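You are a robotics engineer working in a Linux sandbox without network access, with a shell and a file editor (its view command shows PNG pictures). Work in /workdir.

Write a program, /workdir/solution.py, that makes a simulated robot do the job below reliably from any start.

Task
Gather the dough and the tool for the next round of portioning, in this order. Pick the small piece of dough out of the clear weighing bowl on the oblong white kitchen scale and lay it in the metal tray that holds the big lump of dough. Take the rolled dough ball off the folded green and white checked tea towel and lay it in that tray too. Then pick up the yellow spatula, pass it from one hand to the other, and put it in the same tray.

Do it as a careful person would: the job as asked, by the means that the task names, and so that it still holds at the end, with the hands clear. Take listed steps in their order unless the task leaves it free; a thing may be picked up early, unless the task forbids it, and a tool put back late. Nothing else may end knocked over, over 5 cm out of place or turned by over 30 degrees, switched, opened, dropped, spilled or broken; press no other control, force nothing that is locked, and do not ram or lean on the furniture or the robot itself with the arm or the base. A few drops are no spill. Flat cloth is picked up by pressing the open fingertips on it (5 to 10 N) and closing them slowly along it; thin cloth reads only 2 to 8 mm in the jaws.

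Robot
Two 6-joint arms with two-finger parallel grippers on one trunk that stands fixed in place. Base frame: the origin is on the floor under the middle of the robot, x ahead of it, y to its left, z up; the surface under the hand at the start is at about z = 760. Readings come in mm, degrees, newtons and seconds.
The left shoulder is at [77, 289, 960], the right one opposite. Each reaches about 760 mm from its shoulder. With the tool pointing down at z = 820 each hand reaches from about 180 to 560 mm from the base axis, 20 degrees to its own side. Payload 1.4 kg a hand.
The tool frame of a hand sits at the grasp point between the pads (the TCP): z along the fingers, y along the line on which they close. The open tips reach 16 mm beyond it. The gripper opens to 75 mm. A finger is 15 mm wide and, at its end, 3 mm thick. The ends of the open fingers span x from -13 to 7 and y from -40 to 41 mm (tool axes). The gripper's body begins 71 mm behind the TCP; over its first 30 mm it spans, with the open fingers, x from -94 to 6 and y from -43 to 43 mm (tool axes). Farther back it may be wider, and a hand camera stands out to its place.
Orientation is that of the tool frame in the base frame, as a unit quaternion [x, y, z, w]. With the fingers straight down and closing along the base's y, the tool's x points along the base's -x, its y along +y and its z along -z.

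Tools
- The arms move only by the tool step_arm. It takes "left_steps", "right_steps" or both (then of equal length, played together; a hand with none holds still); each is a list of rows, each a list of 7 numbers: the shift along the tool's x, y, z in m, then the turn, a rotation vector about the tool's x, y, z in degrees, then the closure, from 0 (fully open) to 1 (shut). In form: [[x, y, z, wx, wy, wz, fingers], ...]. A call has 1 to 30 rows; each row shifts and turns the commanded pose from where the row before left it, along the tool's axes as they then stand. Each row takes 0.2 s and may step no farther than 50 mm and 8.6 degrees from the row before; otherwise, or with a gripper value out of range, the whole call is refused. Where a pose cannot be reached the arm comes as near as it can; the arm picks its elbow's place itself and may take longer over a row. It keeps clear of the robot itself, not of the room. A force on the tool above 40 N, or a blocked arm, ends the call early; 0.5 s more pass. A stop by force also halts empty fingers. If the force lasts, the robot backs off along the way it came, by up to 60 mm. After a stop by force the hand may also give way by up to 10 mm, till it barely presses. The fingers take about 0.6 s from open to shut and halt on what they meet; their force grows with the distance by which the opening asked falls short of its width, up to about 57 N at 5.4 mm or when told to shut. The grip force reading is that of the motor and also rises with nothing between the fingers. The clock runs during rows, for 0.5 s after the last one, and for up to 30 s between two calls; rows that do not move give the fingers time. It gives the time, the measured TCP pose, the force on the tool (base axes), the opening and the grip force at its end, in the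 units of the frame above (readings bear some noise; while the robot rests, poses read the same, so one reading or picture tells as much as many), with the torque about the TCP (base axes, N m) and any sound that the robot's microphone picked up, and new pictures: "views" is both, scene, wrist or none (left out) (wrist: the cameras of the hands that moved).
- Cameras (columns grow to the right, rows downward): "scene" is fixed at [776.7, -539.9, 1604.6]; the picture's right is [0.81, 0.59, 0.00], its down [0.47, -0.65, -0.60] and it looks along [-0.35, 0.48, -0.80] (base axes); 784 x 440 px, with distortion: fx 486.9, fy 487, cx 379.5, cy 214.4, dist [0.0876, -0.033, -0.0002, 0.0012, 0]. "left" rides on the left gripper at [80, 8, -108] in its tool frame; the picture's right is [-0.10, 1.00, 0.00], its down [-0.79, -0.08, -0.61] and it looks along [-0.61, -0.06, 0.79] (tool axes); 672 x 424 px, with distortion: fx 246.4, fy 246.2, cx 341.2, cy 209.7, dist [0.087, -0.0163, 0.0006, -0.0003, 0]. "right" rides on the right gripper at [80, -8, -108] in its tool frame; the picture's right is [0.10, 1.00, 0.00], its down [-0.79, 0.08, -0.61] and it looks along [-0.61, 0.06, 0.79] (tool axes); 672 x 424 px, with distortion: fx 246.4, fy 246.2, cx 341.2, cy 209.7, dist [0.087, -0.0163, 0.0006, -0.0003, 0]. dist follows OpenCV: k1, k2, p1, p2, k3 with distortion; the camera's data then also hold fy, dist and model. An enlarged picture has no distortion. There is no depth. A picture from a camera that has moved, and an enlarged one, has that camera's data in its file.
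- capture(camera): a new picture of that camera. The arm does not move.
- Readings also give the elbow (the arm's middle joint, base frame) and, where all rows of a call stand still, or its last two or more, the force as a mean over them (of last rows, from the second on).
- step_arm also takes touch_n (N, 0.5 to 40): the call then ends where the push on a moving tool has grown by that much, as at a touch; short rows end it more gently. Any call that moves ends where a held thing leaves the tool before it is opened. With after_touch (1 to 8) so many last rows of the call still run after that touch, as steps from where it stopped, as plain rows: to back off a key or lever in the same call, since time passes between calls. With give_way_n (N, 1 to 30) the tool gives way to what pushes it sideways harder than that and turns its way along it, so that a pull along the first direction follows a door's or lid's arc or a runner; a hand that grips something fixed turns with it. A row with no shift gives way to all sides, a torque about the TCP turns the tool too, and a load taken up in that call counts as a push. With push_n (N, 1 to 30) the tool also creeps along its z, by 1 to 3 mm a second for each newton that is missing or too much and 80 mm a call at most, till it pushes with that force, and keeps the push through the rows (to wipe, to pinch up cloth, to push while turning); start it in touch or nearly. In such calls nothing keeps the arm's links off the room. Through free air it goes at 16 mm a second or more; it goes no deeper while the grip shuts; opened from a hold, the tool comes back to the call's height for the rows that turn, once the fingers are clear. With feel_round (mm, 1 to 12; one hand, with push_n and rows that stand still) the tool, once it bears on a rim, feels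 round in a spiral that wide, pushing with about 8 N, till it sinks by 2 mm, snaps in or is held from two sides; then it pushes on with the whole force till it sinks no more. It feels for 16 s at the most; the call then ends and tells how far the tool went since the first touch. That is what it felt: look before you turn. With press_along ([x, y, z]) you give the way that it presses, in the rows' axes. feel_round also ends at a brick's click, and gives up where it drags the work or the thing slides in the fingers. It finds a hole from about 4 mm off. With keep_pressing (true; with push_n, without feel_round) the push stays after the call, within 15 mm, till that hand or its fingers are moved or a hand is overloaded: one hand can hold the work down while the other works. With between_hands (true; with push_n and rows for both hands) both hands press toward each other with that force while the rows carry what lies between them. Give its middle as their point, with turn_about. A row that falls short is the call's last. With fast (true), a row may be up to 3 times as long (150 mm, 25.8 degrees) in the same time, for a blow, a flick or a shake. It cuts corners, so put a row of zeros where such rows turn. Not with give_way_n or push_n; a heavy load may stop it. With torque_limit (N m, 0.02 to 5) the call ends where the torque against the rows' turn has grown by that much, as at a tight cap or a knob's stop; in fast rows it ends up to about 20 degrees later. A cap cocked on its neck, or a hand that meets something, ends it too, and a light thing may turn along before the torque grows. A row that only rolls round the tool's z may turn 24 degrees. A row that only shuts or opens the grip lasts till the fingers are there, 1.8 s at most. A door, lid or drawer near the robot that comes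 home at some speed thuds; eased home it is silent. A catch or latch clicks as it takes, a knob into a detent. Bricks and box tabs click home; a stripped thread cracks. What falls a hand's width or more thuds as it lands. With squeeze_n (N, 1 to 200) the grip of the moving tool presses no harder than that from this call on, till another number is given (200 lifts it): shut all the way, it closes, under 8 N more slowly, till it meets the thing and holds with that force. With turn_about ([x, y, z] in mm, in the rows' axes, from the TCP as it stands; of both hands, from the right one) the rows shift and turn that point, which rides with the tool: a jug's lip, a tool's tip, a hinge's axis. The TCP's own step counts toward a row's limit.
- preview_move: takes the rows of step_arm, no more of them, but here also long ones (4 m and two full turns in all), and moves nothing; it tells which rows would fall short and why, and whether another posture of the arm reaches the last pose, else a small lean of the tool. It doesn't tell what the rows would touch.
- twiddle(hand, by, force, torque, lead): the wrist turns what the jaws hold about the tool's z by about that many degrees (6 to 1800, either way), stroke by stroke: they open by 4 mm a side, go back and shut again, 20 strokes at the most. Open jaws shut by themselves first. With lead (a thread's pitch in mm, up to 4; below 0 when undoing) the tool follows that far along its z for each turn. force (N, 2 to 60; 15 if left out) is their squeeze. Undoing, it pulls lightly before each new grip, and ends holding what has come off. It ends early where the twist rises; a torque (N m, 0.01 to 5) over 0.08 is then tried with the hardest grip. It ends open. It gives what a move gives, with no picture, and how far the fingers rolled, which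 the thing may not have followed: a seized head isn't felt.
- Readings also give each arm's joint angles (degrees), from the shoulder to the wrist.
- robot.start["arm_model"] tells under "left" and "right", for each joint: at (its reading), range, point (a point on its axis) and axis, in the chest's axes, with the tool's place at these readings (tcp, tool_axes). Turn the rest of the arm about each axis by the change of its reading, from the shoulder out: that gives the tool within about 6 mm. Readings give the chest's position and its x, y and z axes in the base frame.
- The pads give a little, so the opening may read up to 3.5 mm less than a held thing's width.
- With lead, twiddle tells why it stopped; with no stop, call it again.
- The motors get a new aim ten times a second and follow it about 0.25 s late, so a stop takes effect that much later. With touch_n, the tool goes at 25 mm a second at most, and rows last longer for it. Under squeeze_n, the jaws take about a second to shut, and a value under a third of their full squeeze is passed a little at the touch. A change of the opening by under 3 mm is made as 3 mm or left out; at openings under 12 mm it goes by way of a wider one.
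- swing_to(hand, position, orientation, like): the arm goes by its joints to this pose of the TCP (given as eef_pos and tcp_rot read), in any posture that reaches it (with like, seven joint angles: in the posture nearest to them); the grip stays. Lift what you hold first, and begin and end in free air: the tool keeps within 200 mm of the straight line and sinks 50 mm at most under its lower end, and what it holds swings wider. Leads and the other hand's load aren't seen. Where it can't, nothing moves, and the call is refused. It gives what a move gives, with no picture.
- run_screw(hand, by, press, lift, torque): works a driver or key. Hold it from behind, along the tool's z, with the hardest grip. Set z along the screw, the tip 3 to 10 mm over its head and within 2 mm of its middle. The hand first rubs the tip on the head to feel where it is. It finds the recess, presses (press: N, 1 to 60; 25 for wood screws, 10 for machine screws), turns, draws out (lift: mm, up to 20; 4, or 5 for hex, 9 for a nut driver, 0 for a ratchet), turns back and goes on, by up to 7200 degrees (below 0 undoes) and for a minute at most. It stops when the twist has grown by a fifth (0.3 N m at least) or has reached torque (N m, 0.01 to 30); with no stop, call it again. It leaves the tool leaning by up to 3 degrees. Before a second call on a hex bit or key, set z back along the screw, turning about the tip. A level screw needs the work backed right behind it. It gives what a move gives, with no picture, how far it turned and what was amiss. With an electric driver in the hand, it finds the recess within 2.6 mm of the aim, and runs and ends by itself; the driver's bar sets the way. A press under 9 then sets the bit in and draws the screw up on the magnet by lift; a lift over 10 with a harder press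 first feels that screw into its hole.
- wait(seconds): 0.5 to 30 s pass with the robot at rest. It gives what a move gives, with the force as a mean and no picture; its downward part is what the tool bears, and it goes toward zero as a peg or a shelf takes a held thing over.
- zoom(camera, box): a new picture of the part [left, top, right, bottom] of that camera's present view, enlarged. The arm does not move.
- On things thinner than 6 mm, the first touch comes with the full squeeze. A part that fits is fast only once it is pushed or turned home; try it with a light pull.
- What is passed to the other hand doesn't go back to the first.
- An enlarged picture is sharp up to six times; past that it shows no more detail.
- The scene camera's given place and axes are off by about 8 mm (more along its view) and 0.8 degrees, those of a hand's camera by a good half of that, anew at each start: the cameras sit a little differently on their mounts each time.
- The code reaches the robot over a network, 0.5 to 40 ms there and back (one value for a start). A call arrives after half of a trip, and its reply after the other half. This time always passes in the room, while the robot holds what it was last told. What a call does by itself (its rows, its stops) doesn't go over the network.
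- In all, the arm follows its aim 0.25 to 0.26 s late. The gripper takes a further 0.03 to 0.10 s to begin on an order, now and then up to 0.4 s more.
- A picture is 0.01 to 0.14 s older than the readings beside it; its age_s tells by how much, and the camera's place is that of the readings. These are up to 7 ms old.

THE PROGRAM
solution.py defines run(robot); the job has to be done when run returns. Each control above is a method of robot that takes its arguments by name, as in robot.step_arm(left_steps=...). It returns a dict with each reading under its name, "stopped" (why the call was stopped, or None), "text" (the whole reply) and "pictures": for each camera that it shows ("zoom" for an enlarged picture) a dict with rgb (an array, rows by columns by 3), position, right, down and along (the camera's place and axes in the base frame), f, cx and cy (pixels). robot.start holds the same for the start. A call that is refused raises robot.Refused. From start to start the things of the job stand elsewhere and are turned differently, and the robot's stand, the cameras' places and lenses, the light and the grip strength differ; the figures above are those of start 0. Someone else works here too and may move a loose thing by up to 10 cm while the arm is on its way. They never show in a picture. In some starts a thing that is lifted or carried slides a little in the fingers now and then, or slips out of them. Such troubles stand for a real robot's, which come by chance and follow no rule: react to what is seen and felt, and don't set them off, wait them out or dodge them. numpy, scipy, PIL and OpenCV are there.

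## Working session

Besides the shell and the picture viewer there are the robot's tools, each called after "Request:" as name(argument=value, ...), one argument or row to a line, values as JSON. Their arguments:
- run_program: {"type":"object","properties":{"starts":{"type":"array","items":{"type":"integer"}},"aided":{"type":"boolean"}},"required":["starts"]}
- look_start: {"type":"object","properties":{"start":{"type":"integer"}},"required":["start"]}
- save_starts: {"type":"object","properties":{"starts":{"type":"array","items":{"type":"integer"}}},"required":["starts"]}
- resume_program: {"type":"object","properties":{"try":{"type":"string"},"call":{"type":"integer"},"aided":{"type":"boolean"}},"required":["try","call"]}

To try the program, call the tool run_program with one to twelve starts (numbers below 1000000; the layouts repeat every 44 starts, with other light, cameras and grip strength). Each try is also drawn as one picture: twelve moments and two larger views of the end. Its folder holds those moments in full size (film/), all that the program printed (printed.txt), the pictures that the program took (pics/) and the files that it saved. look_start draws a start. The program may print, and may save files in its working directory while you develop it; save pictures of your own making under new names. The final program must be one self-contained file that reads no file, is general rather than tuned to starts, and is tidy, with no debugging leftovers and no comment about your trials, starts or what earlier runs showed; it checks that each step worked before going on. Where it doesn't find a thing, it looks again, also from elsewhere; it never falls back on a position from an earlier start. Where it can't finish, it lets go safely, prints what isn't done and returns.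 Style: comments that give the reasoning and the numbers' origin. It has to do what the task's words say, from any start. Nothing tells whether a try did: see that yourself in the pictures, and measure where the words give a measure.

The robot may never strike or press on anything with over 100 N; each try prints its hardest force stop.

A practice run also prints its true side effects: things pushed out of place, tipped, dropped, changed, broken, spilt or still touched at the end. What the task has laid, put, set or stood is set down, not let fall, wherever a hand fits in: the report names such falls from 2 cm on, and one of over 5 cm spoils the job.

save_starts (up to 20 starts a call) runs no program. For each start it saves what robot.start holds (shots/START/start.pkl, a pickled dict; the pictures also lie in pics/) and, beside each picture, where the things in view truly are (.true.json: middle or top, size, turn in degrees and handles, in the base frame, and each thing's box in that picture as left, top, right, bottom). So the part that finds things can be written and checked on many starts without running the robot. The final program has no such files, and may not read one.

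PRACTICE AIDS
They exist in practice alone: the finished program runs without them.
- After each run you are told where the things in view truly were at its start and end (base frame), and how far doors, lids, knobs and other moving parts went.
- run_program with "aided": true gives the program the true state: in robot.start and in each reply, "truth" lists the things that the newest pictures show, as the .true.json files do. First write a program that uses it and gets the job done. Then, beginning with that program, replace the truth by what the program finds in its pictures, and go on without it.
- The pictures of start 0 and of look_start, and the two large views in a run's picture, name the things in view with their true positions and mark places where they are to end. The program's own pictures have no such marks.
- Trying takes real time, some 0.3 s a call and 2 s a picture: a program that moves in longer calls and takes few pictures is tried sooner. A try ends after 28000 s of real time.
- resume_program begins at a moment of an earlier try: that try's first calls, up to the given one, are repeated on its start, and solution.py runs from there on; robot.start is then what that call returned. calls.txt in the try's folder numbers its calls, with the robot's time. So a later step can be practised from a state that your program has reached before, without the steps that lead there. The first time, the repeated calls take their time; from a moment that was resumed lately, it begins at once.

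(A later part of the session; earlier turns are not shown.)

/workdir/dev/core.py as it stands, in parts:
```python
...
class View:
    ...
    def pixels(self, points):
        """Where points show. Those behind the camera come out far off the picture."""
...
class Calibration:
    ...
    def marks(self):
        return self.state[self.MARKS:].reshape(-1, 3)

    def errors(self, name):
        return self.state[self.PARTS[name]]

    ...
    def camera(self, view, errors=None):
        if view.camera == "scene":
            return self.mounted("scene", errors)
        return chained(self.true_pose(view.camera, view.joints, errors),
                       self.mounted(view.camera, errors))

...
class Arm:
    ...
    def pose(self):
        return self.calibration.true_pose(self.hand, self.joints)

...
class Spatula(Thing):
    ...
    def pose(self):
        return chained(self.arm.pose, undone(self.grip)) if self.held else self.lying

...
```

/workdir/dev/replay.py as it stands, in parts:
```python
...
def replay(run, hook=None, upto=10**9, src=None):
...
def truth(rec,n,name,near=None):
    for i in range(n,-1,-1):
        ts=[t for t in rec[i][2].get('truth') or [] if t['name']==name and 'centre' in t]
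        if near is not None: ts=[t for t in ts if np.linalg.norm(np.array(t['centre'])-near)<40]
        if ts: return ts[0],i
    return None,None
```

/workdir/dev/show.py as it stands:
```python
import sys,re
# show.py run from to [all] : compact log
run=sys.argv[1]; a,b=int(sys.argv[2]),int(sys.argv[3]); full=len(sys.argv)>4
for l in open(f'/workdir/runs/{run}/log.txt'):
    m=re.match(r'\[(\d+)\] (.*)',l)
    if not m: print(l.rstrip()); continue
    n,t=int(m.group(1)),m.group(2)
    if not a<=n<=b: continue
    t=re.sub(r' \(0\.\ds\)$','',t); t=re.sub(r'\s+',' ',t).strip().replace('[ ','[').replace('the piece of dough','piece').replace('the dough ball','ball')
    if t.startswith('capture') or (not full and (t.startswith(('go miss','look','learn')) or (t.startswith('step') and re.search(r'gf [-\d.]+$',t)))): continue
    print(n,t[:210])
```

```bash
cd /workdir; sed -n 330,545p src/i_job.py; cat dev/wrap.py; cat dev/s.sh
```

```text
        # Only a disc little larger than itself is looked at, since other dough may lie behind it.
        across = unit(np.cross(Y, self.held_at - view.pose[0]))
        disc = np.vstack([np.outer(CIRCLE[:, 0], radius * across) + radius * CIRCLE * Y
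                          for radius in 17 * np.sqrt(np.linspace(0.05, 0.95, 10))])
        for _ in range(2):
            dough = view.sample(view.dough, self.held_at + disc)
            if dough.mean() > 0.3:
                self.held_at = self.held_at + dough @ disc / dough.sum() * [1, 0, 1]
        return view.sample(view.dough, self.held_at + 5 * CIRCLE).mean() > 0.6

    def note_release(self):
        self.place = placed(self.arm.pose, self.held_at[None])[0]
        self.place[2] = self.room.level(self.place) + DOUGH_MIDDLE

    def plan_place(self, tray):
        return plan_dough_place(self.arm, self.room, tray, self.held_at, self.keep_free)

    def lay_down(self):
        self.put_in_tray()
        if not self.spot(self.bench.eyes.look(self.arm.hand)):
            self.find()
        tray = self.bench.tray
        tray.filled |= self.in_tray() & (np.linalg.norm(tray.cells() - self.place, axis=1) < 17)
        self.room.redraw()

    def in_tray(self):
        return self.bench.tray.holds(self.place)


class Spatula(Thing):
    """The spatula, which goes from one hand to the other on its way."""
    SQUEEZE = 35.0                     # it is hard, and must not swing when held off its middle
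    RELEASE = 24.0
    WIDTHS = (6, 16)                   # the handle's 11.6 mm, less the pads' give
    # The doubt in its pose when it lies, when it may lean on something, and when it is held.
    LYING, LEANING, HELD = (1, 1, 10, 15, 15, 2.5), (8, 8, 20, 30, 30, 12), (4, 8, 4, 7, 5, 6)

    def __init__(self, bench, pose):
        super().__init__(bench, "the spatula")
        self.lying, self.grip, self.passed = pose, None, False

    @property
    def pose(self):
        return chained(self.arm.pose, undone(self.grip)) if self.held else self.lying

    @property
    def place(self):
        return self.pose[0]

    def fitted(self, views, guess, play):
        """Its pose near a guess, or None if the views don't bear that out."""
        outlines = []
        for view in views:
            origin, rot = chained(undone(guess), view.pose)
            outlines.append((view, yellow_outline(view, lambda r: off_spatula(origin, r @ rot.T) < 30)))
        if sum(len(rays) for _, rays in outlines) < 60:
            return None
        pose, share = fit_spatula(outlines, guess, np.array(play))
        return pose if share > 0.7 else None

    def spot(self, view, anywhere=False):
        pose = None if anywhere else self.fitted([view], self.lying, self.LYING)
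        pose = pose or find_spatula(view) or find_spatula(view, play=self.LEANING)
        self.lying = pose or self.lying
        return pose is not None

    def givings(self, givers):
        """The ways of taking it up, as (cost, arm, the other arm, grip); by the blade is better."""
        return [(cost + 0.025 * along, arm, self.bench.other(arm), grip)
                for arm in givers for along in (BY_BLADE, BY_RING) for yaw in (0, 180)
                for cost, grip in [plan_spatula_grip(arm, self.room, self.lying, along, yaw)]]

    def best_plan(self):
        """The arm that is to take it up, and its grip. Once passed, it stays with the taker."""
        beds = spatula_beds(self.room, self.bench.tray)
        if not self.passed:
            return plan_pass(self.room, beds, self.givings(self.bench.arms.values()))[:2]
        cost, grip = min([(cost + plan_spatula_place(arm, self.room, beds, grip)[0], grip)
                          for cost, arm, _, grip in self.givings([self.arm]) if grip],
                         key=lambda plan: plan[0], default=(np.inf, None))
        if cost > 30:
            raise Trouble(f"it is out of the {self.arm.hand} hand's reach")
        return self.arm, grip

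    def bed(self):
        """The points of the tray that it will need, if things stay as they are."""
        beds = spatula_beds(self.room, self.bench.tray)
        giver, _, taking, _ = plan_pass(self.room, beds, self.givings(self.bench.arms.values()))
        pose = plan_spatula_place(self.bench.other(giver), self.room, beds, taking)[1]
        return placed(chained(pose, undone(taking)), SPATULA)

    def hold(self, arm, grip):
        self.arm, self.grip, arm.load = arm, grip, placed(undone(grip), SPATULA)

    def clamps(self, arm):
        """Shut the fingers, or keep them shut, and tell whether they stop on the handle."""
        return self.WIDTHS[0] < arm.set_fingers(0, squeeze_n=self.SQUEEZE) < self.WIDTHS[1]

    def follow_grip(self):
        """Whether it is still in the fingers; notes how it now sits there."""
        if not self.clamps(self.arm):
            return False
        pose = self.fitted([self.bench.eyes.take(self.arm.hand)], self.pose, self.HELD)
        if pose is not None:
            self.hold(self.arm, chained(undone(pose), self.arm.pose))
        return True

    def note_release(self):
        self.lying = chained(self.arm.pose, undone(self.grip))

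    def draw_out(self, arms):
        """Press on what sticks out from under the beam, and drag it toward the most open table."""
        cost, press, arm = min(((*plan_spatula_press(arm, self.room, self.lying), arm)
                                for arm in arms), key=lambda plan: plan[0])
        if cost > 12:
            raise Trouble("it lies too far under the beam")
        self.approach(arm, lambda: chained(self.lying, press), 0)
        pose = chained(self.lying, press)
        # 4 mm too deep press with about 10 N, and the soft arm then trails by 30 mm of the way.
        way = 90 * CIRCLE[self.room.space(pose[0] + 90 * CIRCLE).argmax()]
        arm.go(arm.shifted(pose, -4 * Z), pace=8)
        arm.go(arm.shifted(pose, way - 4 * Z), pace=8)
        arm.go(arm.shifted(arm.pose, 40 * Z), pace=8)

    def pick_up(self):
        self.find()
        arms = [self.arm] if self.passed else self.bench.arms.values()
        for _ in range(3):
            if (off_beam(placed(self.lying, SPATULA)).min() < 20
                    and min(giving[0] for giving in self.givings(arms)) > 8):
                self.draw_out(arms)
                self.find()
        arm, grip = self.best_plan()
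        self.approach(arm, lambda: chained(self.lying, grip), HANDLE_OPENING)
        # The tips are aimed 2 mm into the table, which the soft arm turns into a light touch.
        arm.go(chained(self.lying, (grip[0] - 2 * Z, grip[1])), pace=6)
        if not self.clamps(arm):
            raise Trouble(f"the {arm.hand} fingers missed the handle")
        self.hold(arm, grip)
        # An end that lies under the beam has 20 mm of headroom, so it is drawn out low.
        points = placed(self.lying, SPATULA)
        under = BEAM_FRONT + 12 - points[abs(points[:, 1]) < BEAM_END + 12, 0].min(initial=1e3)
        if under > 0:
            arm.go(arm.shifted(arm.pose, 8 * Z), pace=8)
            arm.go(arm.shifted(arm.pose, under * X), pace=10)
        arm.go(arm.shifted(arm.pose, 35 * Z), pace=10)
        self.check_grip()

    def hand_over(self):
        bench, giver, taker = self.bench, self.arm, self.bench.other(self.arm)
        _, _, taking, meeting = plan_pass(self.room, spatula_beds(self.room, bench.tray),
                                          [(0.0, giver, taker, self.grip)])
        bench.move(giver, chained(meeting, self.grip))
        self.check_grip()
        taker.open(HANDLE_OPENING)
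        travel(taker, self.room, chained(self.pose, backed(taking, STANDOFF)))
        # Only the taker's own camera tells where the handle is from that hand's point of view.
        pose = self.pose
        for distance in (28, 16):
            pose = self.fitted([bench.eyes.take(taker.hand)], pose, self.HELD)
            if pose is None:
                raise Trouble(f"the {taker.hand} hand doesn't see it")
            taker.settle(chained(pose, backed(taking, distance)), within=3)
        taker.settle(chained(pose, taking))
        if not self.clamps(taker):
            raise Trouble(f"the {taker.hand} fingers missed the handle")
        giver.open(HANDLE_OPENING)
        self.hold(taker, chained(undone(pose), taker.pose))
        self.passed = True
        giver.go(backed(giver.pose, STANDOFF), pace=15)
        bench.park(giver)
        self.check_grip()

    def plan_place(self, tray):
        return plan_spatula_place(self.arm, self.room, spatula_beds(self.room, tray), self.grip)

    def lay_down(self):
        if not self.passed:
            self.hand_over()
        self.put_in_tray()
        self.find()

    def in_tray(self):
        return self.passed and self.bench.tray.holds(placed(self.lying, SPATULA)).all()


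def find_things(bench):
    """The bowl, and the piece, the ball and the spatula, from a survey of the table."""
    bench.survey()
    lie, place = bench.search("the bowl with the piece of dough", bench.find_bowl)
    bowl = Bowl(bench, lie)
    piece = Dough(bench, "the piece of dough", place, bowl)
    ball = Dough(bench, "the dough ball", bench.search("the ball", bench.find_ball), bowl)
    spatula = Spatula(bench, bench.search("the spatula", lambda views: next(
        filter(None, map(find_spatula, views)), None)))
    piece.rivals, ball.rivals = [ball], [piece]
    piece.keep_free = ball.keep_free = spatula.bed()
    return bowl, (piece, ball, spatula)


def run(robot):
    bench, bowl, things = Bench(robot), None, ()
    try:
        bowl, things = find_things(bench)
        for thing in things:
            thing.deliver()
    except (Trouble, robot.Refused) as trouble:
        left = ", ".join(thing.name for thing in things if not thing.done) or "everything"
        print(f"Stopped: {trouble}. Still to be put in the tray: {left}.")
    for step in [bench.withdraw] + ([bowl.put_back, bench.withdraw] if bowl else []):
        try:
            step()
        except (Trouble, robot.Refused) as trouble:
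            print(f"Not tidied up: {trouble}.")


# ======== development only: logging and recording ========
import pickle as _pk, time as _tm, traceback as _tb, functools as _ft
np.set_printoptions(precision=1, suppress=True, linewidth=200)
_LOG = open("log.txt", "w")
_N = [0]
_TRUTH = {}
_REC = []
def _log(*a):
    print(f"[{_N[0]}]", *a, file=_LOG, flush=True)
def _note(r):
    for t in r.get("truth") or []:
        if "centre" not in t: continue
        c = np.array(t["centre"], float); n = t["name"]
        if n in ("dough piece", "dough ball"):
            _TRUTH.setdefault("dough", {})[tuple(c.round())] = _N[0]
        else:
            _TRUTH[n] = t
class _Robot:
    def __init__(s, robot):
        s._r, s.start, s.Refused = robot, robot.start, robot.Refused
        _note(robot.start); _REC.append(("start", {}, robot.start))
    def __getattr__(s, name):
        f = getattr(s._r, name)
        def call(**k):
            r = f(**k); _N[0] += 1; _note(r); _REC.append((name, k, r))
            if name == "step_arm":
                h = "left" if "left_steps" in k else "right"
                _log("   step", h[0], len(k[h + "_steps"]), "rows ->", np.array(r[h + "_eef_pos"]), "F", np.array(r[h + "_force"]), "w", r[h + "_gripper_width"], "gf", r[h + "_grasp_force"],
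                     r["stopped"] or "", *[f"{q}: {v}" for q, v in r.items() if "reach" in q or "sound" in q or "short" in q or "heard" in q])
            elif name == "capture":
                _log("   capture", k["camera"])
            return r
        return call
def _near(p):
    d = _TRUTH.get("dough")
    if not d: return ""
    last = max(d.values()); c = np.array([k for k, v in d.items() if v == last])
    return "err %s" % (p - c[np.linalg.norm(c - p, axis=1).argmin()])
def _sp(pose):
    t = _TRUTH.get("spatula")
    s = "%s yaw %.1f x.z %.2f y.z %.2f" % (pose[0], atan2(-pose[1][1, 0], -pose[1][0, 0]), pose[1][2, 0], pose[1][2, 1])
    return s + (" err %s true yaw %s" % (pose[0] - t["centre"], t.get("yaw")) if t else "")
def _wrap(owner, name, after):
    f = getattr(owner, name) if not isinstance(owner, dict) else owner[name]
    @_ft.wraps(f)
    def g(*a, **k):
        t = _tm.process_time(); r = f(*a, **k)
        try: _log(name, after(r, *a, **k), "(%.1fs)" % (_tm.process_time() - t))
        except Exception as e: _log(name, "log error", repr(e))
        return r
    if isinstance(owner, dict): owner[name] = g
    else: setattr(owner, name, g)
def _desc(arm, pose):
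    return "" if pose is None else "%s %s tilt %.0f q %s" % (arm.hand, pose[0], 90 - steepness(pose[1][:, 2]), arm.calibration.joints_for(arm.hand, pose).round())
_G = globals()
_wrap(Eyes, "learn", lambda r, s, v: (v.camera, len(v.spots), len(v.paired), len(s.calibration.marks), [round(float(s.calibration.doubt(h)), 2) for h in SIDE]))
_wrap(Eyes, "look", lambda v, s, c, *a: (c, len(v.spots), len(v.paired)))
def _bowl():
    return [(t["name"], t["centre"], t.get("yaw")) for n, t in _TRUTH.items() if n != "dough" and "bowl" in n and "weigh" in n]
_wrap(Rim, "fit", lambda r, s, v, i, reach: "%s %s reach %s -> %s %.2f %s" % ("tray" if s is TRAY else "bowl", v[0].camera, reach, r[0], r[1], _bowl() if s is BOWL else ""))
_wrap(_G, "plan_stroke", lambda r, arm, room, goal: "%s from %s to %s goal %s" % (_desc(arm, chained(level_pose(room.bowl, 0), r[0])), room.bowl, r[2][-1], goal))
_wrap(_G, "plan_bowl_turn", lambda r, *a: "%.1f %s" % r)
_wrap(Dough, "spot", lambda r, s, v, **k: "%s %s %s mark %s used %s %s %s" % (s.name, v.camera, r, s.mark, s.mark in v.paired, s.place, _near(s.place)) + (" size %.1f slim %.2f" % (v.paired[s.mark].size(s.place[2]), v.paired[s.mark].slimness) if s.mark in v.paired else ""))
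_wrap(Spatula, "spot", lambda r, s, v, **k: "%s %s %s" % (v.camera, r, _sp(s.lying)))
_wrap(Spatula, "fitted", lambda r, s, v, g, p: "%s " % v[0].camera + ("None" if r is None else "%s change %s %s" % (_sp(r), chained(undone(g), r)[0], Rotation.from_matrix(g[1].T @ r[1]).as_rotvec(degrees=True))))
_wrap(Arm, "settle", lambda r, s, p, **k: "%s miss %s rot %s" % (s.hand, s.pose[0] - p[0], Rotation.from_matrix(s.pose[1] @ p[1].T).as_rotvec(degrees=True)))
_wrap(Arm, "go", lambda r, s, p, *a, **k: "      miss %s" % (s.pose[0] - p[0]))
_wrap(Dough, "follow_grip", lambda r, s: "%s %s %s" % (r, s.held_at, _near(placed(s.arm.pose, s.held_at[None])[0])))
_wrap(Spatula, "follow_grip", lambda r, s: "%s grip %s %s" % (r, s.grip[0], s.grip[1][:, 2] * 57))
_wrap(_G, "travel", lambda r, arm, room, goal: "%s miss %s" % (_desc(arm, goal), arm.pose[0] - goal[0]))
_wrap(_G, "plan_dough_grip", lambda r, arm, room, m, ra, ax, mo=None: "%.1f (moved)" % r[0] if mo else "%.1f %s radius %.1f focus %s" % (r[0], _desc(arm, r[1]), ra, ax) + (" crowd %.1f open %.0f" % (room.crowding(arm, r[1], r[2]), r[2]) if r[1] else ""))
_wrap(_G, "plan_dough_place", lambda r, arm, room, t, h, k: "%.1f %s held %s" % (r[0], _desc(arm, r[1]), h))
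_wrap(_G, "plan_pass", lambda r, *a: "%s give %s take %s meet %s" % (r[0].hand, r[1][0], r[2][0], r[3][0]))
_wrap(Thing, "deliver", lambda r, s: s.name + " done")
_wrap(Arm, "presses", lambda r, s: "%s %s" % (r, s.opening))
_wrap(Bench, "withdraw", lambda r, s: "")
_run = run
def run(robot):
    try:
        _run(_Robot(robot))
    except Exception:
        print(_tb.format_exc()[-900:]); _log(_tb.format_exc())
    _log("cpu", _tm.process_time())
    _pk.dump(_REC, open("rec.pkl", "wb"))
#!/bin/bash
python /workdir/dev/show.py $1 $2 $3 $4 | grep -v "(moved)\|plan_dough_place\|grip inf\|223. -\?463\|tray scene" | cut -c1-${W:-190}
```

```bash
cd /workdir; dev/s.sh 043_start78 0 60 | grep -v "step\|miss\|capture" | head -90
```

```text
18 fit tray right reach 125 -> [413.5 -292.1 84.5] 0.23
18 fit tray right reach 125 -> [533.5 -292.1 47.5] 0.26
18 fit tray right reach 125 -> [602.5 -275.1 46. ] 0.42
18 fit bowl scene reach 85 -> [218.2 -720.8 170.5] 0.54 [('weighing bowl', [243.0, -707.0, 833.0], 171.0)]
18 plan_pass left give [1.8 -1.4 14. ] take [33.5 -0. -8.6] meet [400. 60. 930.] (1.1s)
21 fit bowl scene reach 100 -> [219.2 -720.8 170. ] 0.56 [('weighing bowl', [243.0, -707.0, 833.0], 171.0)]
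21 plan_dough_grip 0.1 right [267.1 -705.3 822.5] tilt 0 q [-67. 56. 54. 63. 3. -10.] radius 13.0 focus [0. 0. 0.] crowd 0.0 open 40
23 spot piece right True mark 28 used True [268.2 -671.1 813.5] err [-19.8 20.9 1.5] size 14.4 slim 1.63
23 plan_dough_grip 8.3 right [268.8 -674.3 825.3] tilt 10 q [-67. 53. 60. 68. -3. -54.] radius 11.3 focus [-14.4 -0.1 0. ] crowd 1.7 open 47 (2.0s)
23 plan_bowl_turn 8.3 [208.6 -692.7 170. ] (25.5s)
23 plan_dough_grip 8.3 right [268.8 -674.3 825.3] tilt 10 q [-67. 53. 60. 68. -3. -54.] radius 11.3 focus [-14.4 -0.1 0. ] crowd 1.7 open 47 (1.7s)
26 spot piece right True mark 28 used True [277.4 -674.1 811.1] err [-10.6 17.9 -0.9] size 15.0 slim 1.64
28 spot piece right True mark 29 used True [286. -671.3 813.5] err [-2. 20.7 1.5] size 14.6 slim 1.69
30 spot piece right True mark 29 used True [286.6 -673.5 813. ] err [-1.4 18.5 1. ] size 14.7 slim 1.63
38 presses True 20.4
39 follow_grip True [6.6 0. 13.6] err [-0.8 15.7 -3.7]
41 follow_grip True [6.7 0. 13.6] err [-0.8 14.3 -3.2]
46 follow_grip True [6.6 0. 13.6] err [-6.1 15.5 -9.5]
54 spot piece right True mark 30 used True [354.8 -525.7 773.5] err [-13.2 17.3 1.5] size 13.7 slim 1.30
54 deliver piece done (32.4s)
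54 plan_dough_grip 5.7 right [150.2 -441.6 795.4] tilt 9 q [-70. 14. 140. 30. 5. -7.] radius 13.0 focus [0. 0. 0.] crowd 0.0 open 40
56 spot ball right True mark None used False [156.3 -418.6 785.5] err [-20.7 12.4 -0.5]
58 spot ball right True mark None used False [156.1 -439.6 785.5] err [-20.9 -8.6 -0.5]
60 spot ball right True mark None used False [159.4 -436.1 785.5] err [-17.6 -5.1 -0.5]
```

```bash
cd /workdir; grep -n "learn\|look \|Rim\|fit " runs/043_start78/log.txt | head -40; cat dev/pic.py | head -40; grep -c . runs/043_start78/log.txt; ls runs/043_start78 runs/043_start78/film
```

```text
8:[3] learn ('scene', 30, 15, 15, [3.5, 3.5]) (0.1s)
21:[9] learn ('right', 34, 15, 20, [3.5, 1.54]) (0.1s)
22:[9] learn ('right', 25, 13, 23, [3.5, 1.26]) (0.0s)
23:[9] learn ('right', 30, 5, 25, [3.5, 1.09]) (0.0s)
24:[9] learn ('right', 19, 0, 25, [3.5, 1.1]) (0.1s)
40:[16] learn ('left', 18, 9, 27, [1.43, 1.1]) (0.2s)
41:[16] learn ('left', 19, 5, 27, [1.32, 1.1]) (0.1s)
42:[16] learn ('left', 13, 4, 27, [1.09, 1.09]) (0.1s)
43:[16] learn ('left', 8, 3, 27, [1.0, 1.09]) (0.1s)
48:[18] learn ('left', 24, 8, 28, [0.97, 1.09]) (0.0s)
49:[18] fit tray scene reach 125 -> [ 440. -482.   48.] 0.71  (0.6s)
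50:[18] fit tray scene reach 125 -> [ 621.5 -264.1   48.5] 0.39  (0.6s)
51:[18] fit tray right reach 125 -> [ 413.5 -292.1   84.5] 0.23  (0.7s)
52:[18] fit tray right reach 125 -> [ 533.5 -292.1   47.5] 0.26  (0.6s)
53:[18] fit tray right reach 125 -> [ 602.5 -275.1   46. ] 0.42  (0.6s)
54:[18] fit bowl scene reach 85 -> [ 218.2 -720.8  170.5] 0.54 [('weighing bowl', [243.0, -707.0, 833.0], 171.0)] (0.4s)
61:[21] look ('scene', 28, 14) (0.1s)
62:[21] fit bowl scene reach 100 -> [ 219.2 -720.8  170. ] 0.56 [('weighing bowl', [243.0, -707.0, 833.0], 171.0)] (0.7s)
71:[23] look ('right', 6, 0) (0.1s)
131:[45] look ('scene', 28, 14) (0.1s)
132:[45] fit tray scene reach 4 -> [ 438. -482.   48.] 0.61  (0.1s)
133:[45] fit tray scene reach 110 -> [ 445.  -488.    47.5] 0.62  (0.5s)
151:[54] look ('right', 7, 0) (0.1s)
162:[56] look ('right', 20, 0) (0.1s)
168:[58] look ('right', 28, 6) (0.1s)
174:[60] look ('right', 28, 7) (0.1s)
184:[64] look ('scene', 27, 14) (0.1s)
194:[66] look ('right', 31, 7) (0.1s)
200:[68] look ('right', 26, 8) (0.1s)
206:[70] look ('right', 30, 7) (0.1s)
216:[74] look ('scene', 27, 14) (0.1s)
226:[76] look ('right', 31, 7) (0.1s)
232:[78] look ('right', 26, 8) (0.1s)
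238:[80] look ('right', 29, 7) (0.1s)
248:[84] look ('scene', 27, 14) (0.1s)
258:[86] look ('right', 21, 6) (0.1s)
264:[88] look ('right', 26, 8) (0.1s)
270:[90] look ('right', 30, 7) (0.1s)
280:[94] look ('scene', 27, 14) (0.1s)
290:[96] look ('right', 20, 6) (0.1s)
import sys,pickle,cv2,numpy as np
# pic.py out cols width run:call ...   pictures from the recordings (env BOX=l,t,r,b)
import os
out,cols,w=sys.argv[1],int(sys.argv[2]),int(sys.argv[3]); ims=[]; recs={}
box=list(map(int,os.environ.get('BOX','0,0,9999,9999').split(',')))
for a in sys.argv[4:]:
    run,n=a.split(':'); rec=recs.setdefault(run,None) or pickle.load(open(f'/workdir/runs/{run}/rec.pkl','rb')); recs={run:rec}
    p=list(rec[int(n)][2]['pictures'].values())[0]; im=p['rgb'][box[1]:box[3],box[0]:box[2],::-1]
    if not ims: h=int(w*im.shape[0]/im.shape[1])
    s=min(w/im.shape[1],h/im.shape[0]); im=cv2.resize(im,None,fx=s,fy=s,interpolation=cv2.INTER_AREA if s<1 else cv2.INTER_CUBIC)
    c=np.zeros((h,w,3),np.uint8); c[:im.shape[0],:im.shape[1]]=im[:h,:w]; cv2.putText(c,a,(3,14),0,0.45,(0,0,255),1); ims.append(c)
while len(ims)%cols: ims.append(ims[0]*0)
cv2.imwrite(out,np.vstack([np.hstack(ims[i:i+cols]) for i in range(0,len(ims),cols)]))
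528
runs/043_start78:
calls.txt
film
film.png
log.txt
pics
printed.txt
rec.pkl
solution.py

runs/043_start78/film:
00_0s.png
01_22s.png
02_58s.png
03_117s.png
04_140s.png
05_176s.png
06_210s.png
07_244s.png
08_277s.png
09_328s.png
10_379s.png
11_409s.png
```

```bash
cd /workdir; grep -n "capture" runs/043_start78/log.txt | head -20; python dev/pic.py dev/m1.png 3 560 043_start78:3 043_start78:5 043_start78:7 043_start78:9 043_start78:23 043_start78:26 043_start78:28 043_start78:56 043_start78:58
```

```text
7:[3]    capture scene
12:[5]    capture right
16:[7]    capture right
20:[9]    capture right
31:[12]    capture left
35:[14]    capture left
39:[16]    capture left
47:[18]    capture left
60:[21]    capture scene
70:[23]    capture right
98:[26]    capture right
102:[28]    capture right
106:[30]    capture right
116:[39]    capture right
120:[41]    capture right
130:[45]    capture scene
134:[46]    capture right
150:[54]    capture right
161:[56]    capture right
167:[58]    capture right
```

View /workdir/dev/m1.png

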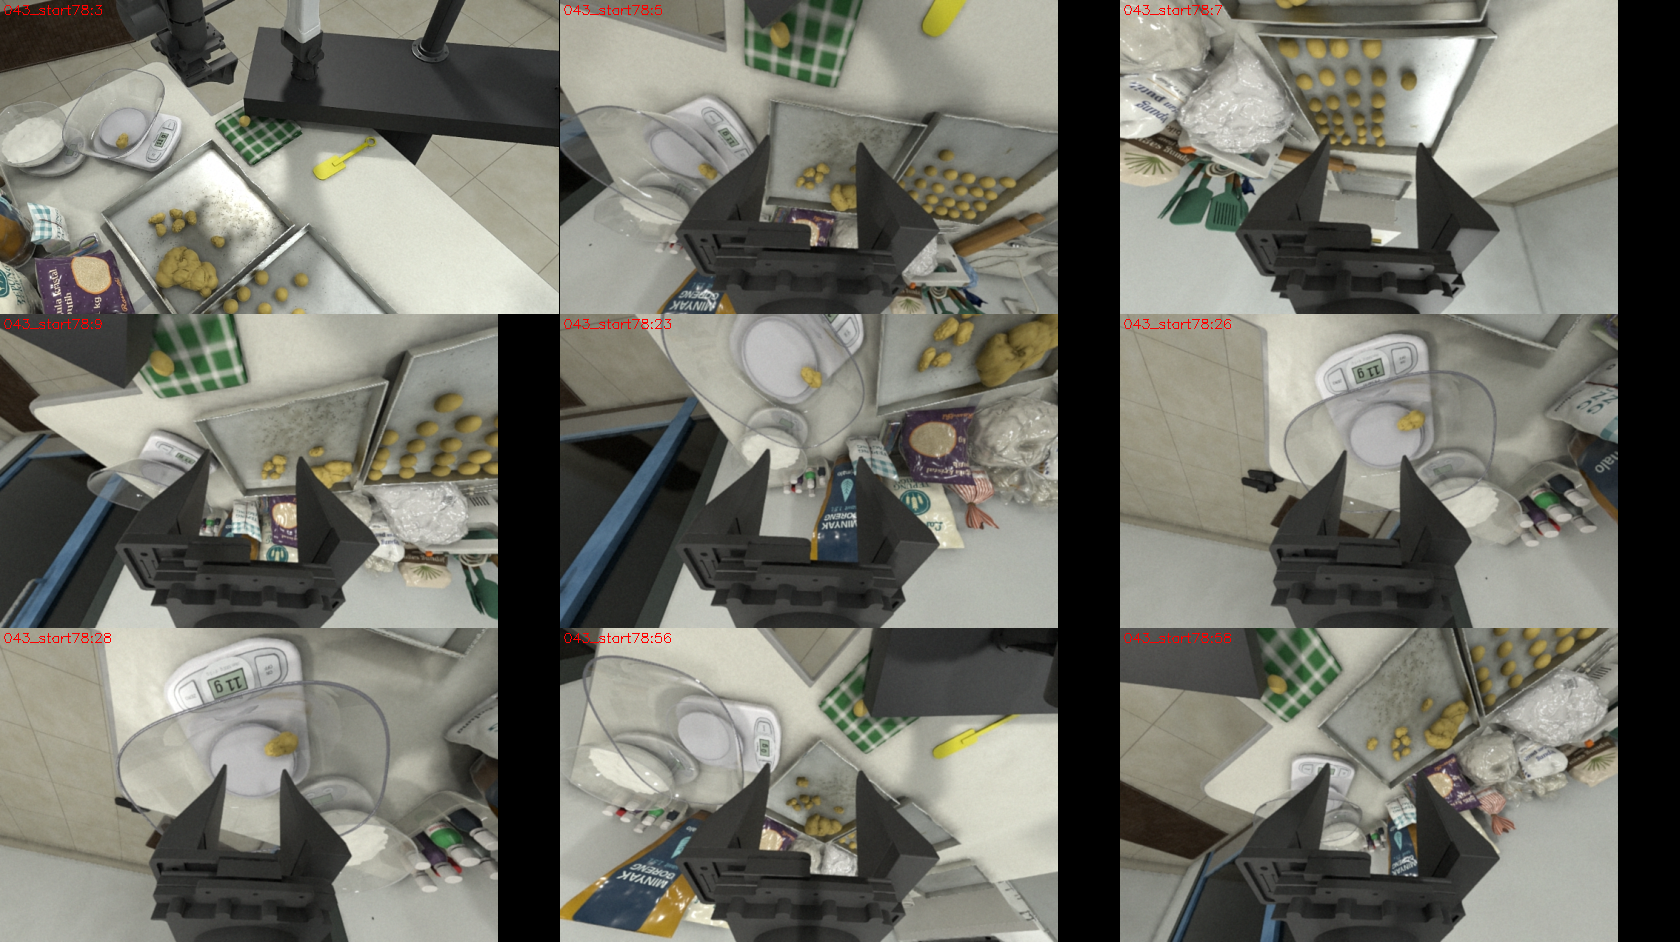

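```bash
cd /workdir; cat dev/replay.py; cat dev/t_marks.py; cat dev/t_cal.py | head -60
```

```text
"""replay(run, hook): run the run's own solution.py on its recorded replies; hook(n, name, kwargs, reply, G) after each call"""
import pickle, sys, numpy as np, io, contextlib
class Done(BaseException): pass
def replay(run, hook=None, upto=10**9, src=None):
    rec=pickle.load(open(f'/workdir/runs/{run}/rec.pkl','rb'))
    txt=open(src or f'/workdir/runs/{run}/solution.py').read().split('# ======== development only')[0]
    G={'__name__':'sol'}; exec(compile(txt,'sol','exec'),G)
    init=G['Bench'].__init__
    def bi(s,robot): G['B']=s; init(s,robot)
    G['Bench'].__init__=bi
    di=G['Dough'].__init__
    def dd(s,*a,**k): G.setdefault('D',[]).append(s); di(s,*a,**k)
    G['Dough'].__init__=dd
    class R:
        Refused=type('Refused',(Exception,),{}); start=rec[0][2]; n=0
        def __getattr__(s,name):
            def call(**k):
                if hook: hook(s.n,rec,G)      # state after call n
                s.n+=1
                if s.n>upto or s.n>=len(rec): raise Done
                assert rec[s.n][0]==name,(s.n,name,rec[s.n][0])
                return rec[s.n][2]
            return call
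    try: G['run'](R())
    except Done: pass
    return G,rec
def truth(rec,n,name,near=None):
    for i in range(n,-1,-1):
        ts=[t for t in rec[i][2].get('truth') or [] if t['name']==name and 'centre' in t]
        if near is not None: ts=[t for t in ts if np.linalg.norm(np.array(t['centre'])-near)<40]
        if ts: return ts[0],i
    return None,None
from t_plan import *
for i in range(40):
    s=pickle.load(open(f'/workdir/shots/{i}/start.pkl','rb')); rob=types.SimpleNamespace(start=s); b=Bench(rob); v=b.first['scene']; b.eyes.learn(v)
    k=np.array(b.calibration.kinds); m=b.calibration.marks; T=things(i); R,t0,a=world(i)
    D=lambda p:[round(np.linalg.norm((np.array(p)-arm_base(h))[:2])) for h in SIDE]
    print(i,'yaw %.0f'%a,'dough',(k=='dough').sum(),'check',(k=='check').sum(),'sp',(k=='ring').sum(),'| D ball',D(T['dough ball']['centre']),'piece',D(T['dough piece']['centre']),'balls',D(R@[566,226,0]+t0),'tray',D(R@[608,-81,0]+t0),'spat',D(T['spatula']['centre']) if 'spatula' in T else None)
import sys; sys.path.insert(0,'/workdir/dev')
from core import *
import core,pickle,re,time,types,collections
np.set_printoptions(precision=1,suppress=True,linewidth=190)
class A:
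    opening=75
    def __init__(s,h,cal,r): s.h=h;s.cal=cal;s.joints=joints_read(r,h)
    @property
    def pose(s): return s.cal.true_pose(s.h,s.joints)
for st in (19,31,24):
    s=pickle.load(open(f'/workdir/shots/{st}/start.pkl','rb'))
    cal=Calibration(s); arms={h:A(h,cal,s) for h in SIDE}; E=Eyes(types.SimpleNamespace(start=s),cal,arms)
    E.learn(E.take('scene',s['pictures']['scene']))
    print('start',st,collections.Counter(cal.kinds))
    for h in ('right','left'):
        f=f'runs/006_start{st}/log_{h}.pkl'; L=pickle.load(open(f,'rb')); R,C=pickle.load(open(f+'.ba','rb'))
        cnt=np.array(re.search(r'\[(.*)\]',open(f'dev/ba_{st}_{h}.txt').readline()).group(1).split(),int)
        def err(k):
            c=chained(cal.true_pose(h,joints_read(L[k][1],h)),cal.mounted(h))
            a=placed(c,np.array([[0,0,135.]]))[0]-(C[k]+R[k][:,2]*135)
            return np.r_[a,Rotation.from_matrix(c[1]@R[k].T).as_rotvec(degrees=True)]
        good=[k for k in range(len(L)) if cnt[k]>=30]
        def summary():
            E=np.array([err(k) for k in good]); return 'mean',E.mean(0),'sd',E.std(0)
        print(h,'prior',*summary()); V=[]
        for k in [-1,1,6,4,9,12,11]:
            t=time.time(); r,p=(s,s) if k<0 else L[k][1:3]
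            arms[h].joints=joints_read(r,h); v=E.take(h,p['pictures'][h]); E.learn(v); V.append(v)
            print('  ',k,sum(x.whole for x in v.spots),len(v.paired),len(cal.marks),*summary(),round(cal.doubt(h),1),round(time.time()-t,2))
        E.find_fingertips(V[:4]); print('   tips',*summary(),cal.errors(h)[:6])
        # triangulate with BA poses
        obs=collections.defaultdict(list)
        for k in good:
            arms[h].joints=joints_read(L[k][1],h); v=E.take(h,L[k][2]['pictures'][h]); E.learn(v)
            for m,sp in v.paired.items(): obs[m].append((C[k],R[k]@sp.ray))
        out=collections.defaultdict(list)
        for m,o in obs.items():
            if len(o)<3: continue
            c,d=map(np.array,zip(*o)); Q=np.eye(3)-d[:,:,None]*d[:,None,:]
            x=np.linalg.solve(Q.sum(0),np.einsum('nij,nj->i',Q,c)); out[cal.kinds[m]+('T' if cal.kinds[m]=='dough' and cal.marks[m][2]>780 else '')].append(np.r_[x[2],cal.marks[m]-x])
        print('TRI',{k:(np.mean(v,0),np.std(v,0)[0].round(1)) for k,v in out.items()},*summary())
```

```bash
cd /workdir; cat > dev/t_calrun.py <<'EOF'
import sys; sys.path.insert(0,'/workdir/dev')
from replay import *
import cv2
np.set_printoptions(precision=1,suppress=True,linewidth=190)
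run=sys.argv[1]; upto=int(sys.argv[2])
def hook(n,rec,G):
    if 'B' in G and not G.get('_w'):
        G['_w']=1; E=G['Eyes']; l=E.learn
        def learn(s,v):
            l(s,v); c=s.calibration
            print('learn',v.camera,len(v.paired),{k:sum(c.kinds[m]==k for m in v.paired) for k in('dough','check','ring')})
            print('   scene',c.errors('scene'))
            if v.camera!='scene':
                e=c.errors(v.camera); print('   mount',e[:6],'off',e[6:12],'give',e[12:18]*10,'base',e[18:])
            for nm in ('dough ball','spatula'):
                t,_=truth(rec,0,nm)
                if t:
                    p=np.array(t['centre']); ks=np.array(c.kinds)
                    if nm=='spatula':
                        if (ks=='ring').any(): m=(c.marks[ks=='ring'][0]*91.5+c.marks[ks=='blade'][0]*77.5)/169; print('   spat err',m-p)
                    else:
                        m=c.marks[ks=='dough']; print('   ball err',m[np.linalg.norm(m-p,axis=1).argmin()]-p)
            G.setdefault('V',[]).append(v)
        E.learn=learn
G,rec=replay(run,hook,upto,src=sys.argv[3] if len(sys.argv)>3 else None)
c=G['B'].calibration; ims=[]
for v in G['V']:
    im=cv2.cvtColor((v.grey.clip(0,1)*255).astype('u1'),cv2.COLOR_GRAY2BGR); v.pose=c.camera(v)
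    for m,p in enumerate(v.pixels(c.marks)):
        if abs(p).max()<2000: cv2.circle(im,tuple(p.astype(int)),4,(0,0,255) if m in v.paired else (255,128,0),1)
    for s in v.spots:
        p=v.pixels(v.pose[0]+v.pose[1]@s.ray*100); cv2.drawMarker(im,tuple(p.astype(int)),(0,200,0) if s.whole else (0,255,255),cv2.MARKER_CROSS,5)
    o=np.zeros((440,672,3),'u1'); o[:im.shape[0],:min(672,im.shape[1])]=im[:,:672]; ims.append(o)
ims=ims[:6]
while len(ims)%3: ims.append(ims[0]*0)
cv2.imwrite('/workdir/dev/m1.png',np.vstack([np.hstack(ims[i:i+3]) for i in range(0,len(ims),3)]))
for t in rec[0][2]['truth']:
    if t['name'] in('dough ball','spatula','dough piece') or 'tray' in t['name'] or 'towel' in t['name']: print(t['name'],t.get('centre'))
EOF
python dev/t_calrun.py 043_start78 19
```

```text
learn scene 15 {'dough': 4, 'check': 9, 'ring': 1}
   scene [-0. -0.  0. -0.  0. -0.]
   ball err [354.2  86.3 -12.5]
   spat err [-24.4  -0.3  -0.4]
learn right 15 {'dough': 4, 'check': 11, 'ring': 0}
   scene [ 0.4 -0.1 -0.2 -1.3 -1.3  4. ]
   mount [ 0.2 -0.1  0.1 -1.2 -4.1 -8.9] off [ 0.4  0.2 -0.3  4.9 -3.3 -0.8] give [ 0.   0.  -0.6  0.   0.   0. ] base [-0.1  0.1  0.  12.9  3.4  5.6]
   ball err [-37.2 -15.1  -0.5]
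   spat err [-34.7  -4.   -0.4]
learn right 13 {'dough': 4, 'check': 9, 'ring': 0}
   scene [ 0.4  0.  -0.1 -0.6 -0.9  6.2]
   mount [ 0.3 -0.1  0.1 -1.2 -4.  -9. ] off [ 0.4  0.2 -0.2  4.6 -2.6 -0.7] give [ 0.   0.  -0.2  0.1  0.   0. ] base [-0.1  0.1  0.  12.7  1.5  4.6]
   ball err [-36.3 -12.6   0.2]
   spat err [-33.5  -1.4  -0.4]
learn right 5 {'dough': 5, 'check': 0, 'ring': 0}
   scene [ 0.2  0.  -0.1 -0.8 -0.5  8.9]
   mount [ 0.2 -0.1  0.1 -1.1 -4.1 -9.1] off [ 0.4  0.8 -0.3  3.5 -2.4 -0.7] give [ 0.   0.  -0.2  0.2  0.   0. ] base [-0.3  0.4  0.  10.3  1.6  4.9]
   ball err [-32.5 -12.    0.1]
   spat err [-30.1  -2.2  -0.4]
learn right 0 {'dough': 0, 'check': 0, 'ring': 0}
   scene [ 0.2  0.  -0.1 -0.8 -0.5  8.9]
   mount [ 0.2 -0.1  0.1 -1.1 -4.1 -9.1] off [ 0.4  0.8 -0.3  3.5 -2.4 -0.7] give [ 0.   0.  -0.2  0.2  0.   0. ] base [-0.3  0.4  0.  10.3  1.6  4.9]
   ball err [-32.5 -12.    0.1]
   spat err [-30.1  -2.2  -0.4]
learn left 9 {'dough': 1, 'check': 6, 'ring': 1}
   scene [ 0.2  0.   0.1 -0.5 -0.1  9.1]
   mount [ 0.1  0.1 -0.2  3.4 -3.2 -2.6] off [-0.4 -0.6 -0.3 -0.1 -1.4  1.5] give [ 0.  -0.2 -0.7 -0.   0.   0. ] base [-0.1 -0.1  0.  -4.9 -0.7  2.5]
   ball err [-31.  -11.8   0.1]
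   spat err [-27.6  -2.5  -0.4]
learn left 5 {'dough': 0, 'check': 5, 'ring': 0}
   scene [ 0.1  0.1  0.1 -0.8  0.   8.5]
   mount [ 0.   0.3 -0.1  3.1 -3.4 -2.4] off [-0.4 -0.7 -0.3  0.3 -0.6  1.1] give [ 0.  -0.3 -1.1 -0.2  0.   0. ] base [-0.2  0.1  0.  -7.9 -1.   2.3]
   ball err [-30.1 -11.1   0.1]
   spat err [-26.7  -1.8  -0.4]
learn left 4 {'dough': 1, 'check': 3, 'ring': 0}
   scene [-0.  -0.1  0.1 -1.3  0.3 11.7]
   mount [ 0.2  0.3 -0.2  3.2 -3.  -2.9] off [-0.7 -0.8 -0.3 -1.5  0.5  1.4] give [ 0.  -0.2 -0.7 -0.1  0.   0. ] base [ -0.1  -0.1   0.  -16.8   1.8   1.6]
   ball err [-25.1 -12.5   0.1]
   spat err [-22.1  -4.7  -0.4]
learn left 3 {'dough': 1, 'check': 0, 'ring': 1}
   scene [-0.  -0.  -0.  -1.5  0.2 11.6]
   mount [ 0.2  0.3 -0.2  3.1 -2.9 -3.1] off [-0.8 -0.8 -0.5 -1.3  0.5  1.6] give [ 0.  -0.2 -0.6  0.5  0.   0. ] base [ -0.1  -0.1   0.  -15.4   2.    2.7]
   ball err [-25.6 -12.5   0.1]
   spat err [-23.9  -4.5  -0.5]
learn left 8 {'dough': 2, 'check': 6, 'ring': 0}
   scene [-0.2  0.1 -0.  -2.8 -0.5 14.6]
   mount [ 0.3  0.3 -0.1  3.  -2.6 -3.3] off [-0.3 -0.8 -0.6 -1.1  0.7  1.1] give [ 0.  -0.2 -0.9  0.6  0.   0. ] base [  0.1  -0.5   0.  -18.    2.1   5.6]
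   ball err [-22.3 -10.7   0.1]
   spat err [-21.5  -2.9  -0.5]
dough piece [288.0, -692.0, 812.0]
work tray None
dough ball [177.0, -431.0, 786.0]
spatula [232.0, -179.0, 763.0]
work tray [443.0, -487.0, 774.0]
folded tea towel [177.0, -396.0, 768.0]
dough piece [439.0, -504.0, 773.0]
dough piece [480.0, -440.0, 770.0]
dough piece [432.0, -539.0, 771.0]
dough piece [457.0, -528.0, 772.0]
dough ball [545.0, -337.0, 774.0]
dough piece [448.0, -577.0, 770.0]
dough ball [538.0, -259.0, 773.0]
dough piece [470.0, -562.0, 771.0]
```

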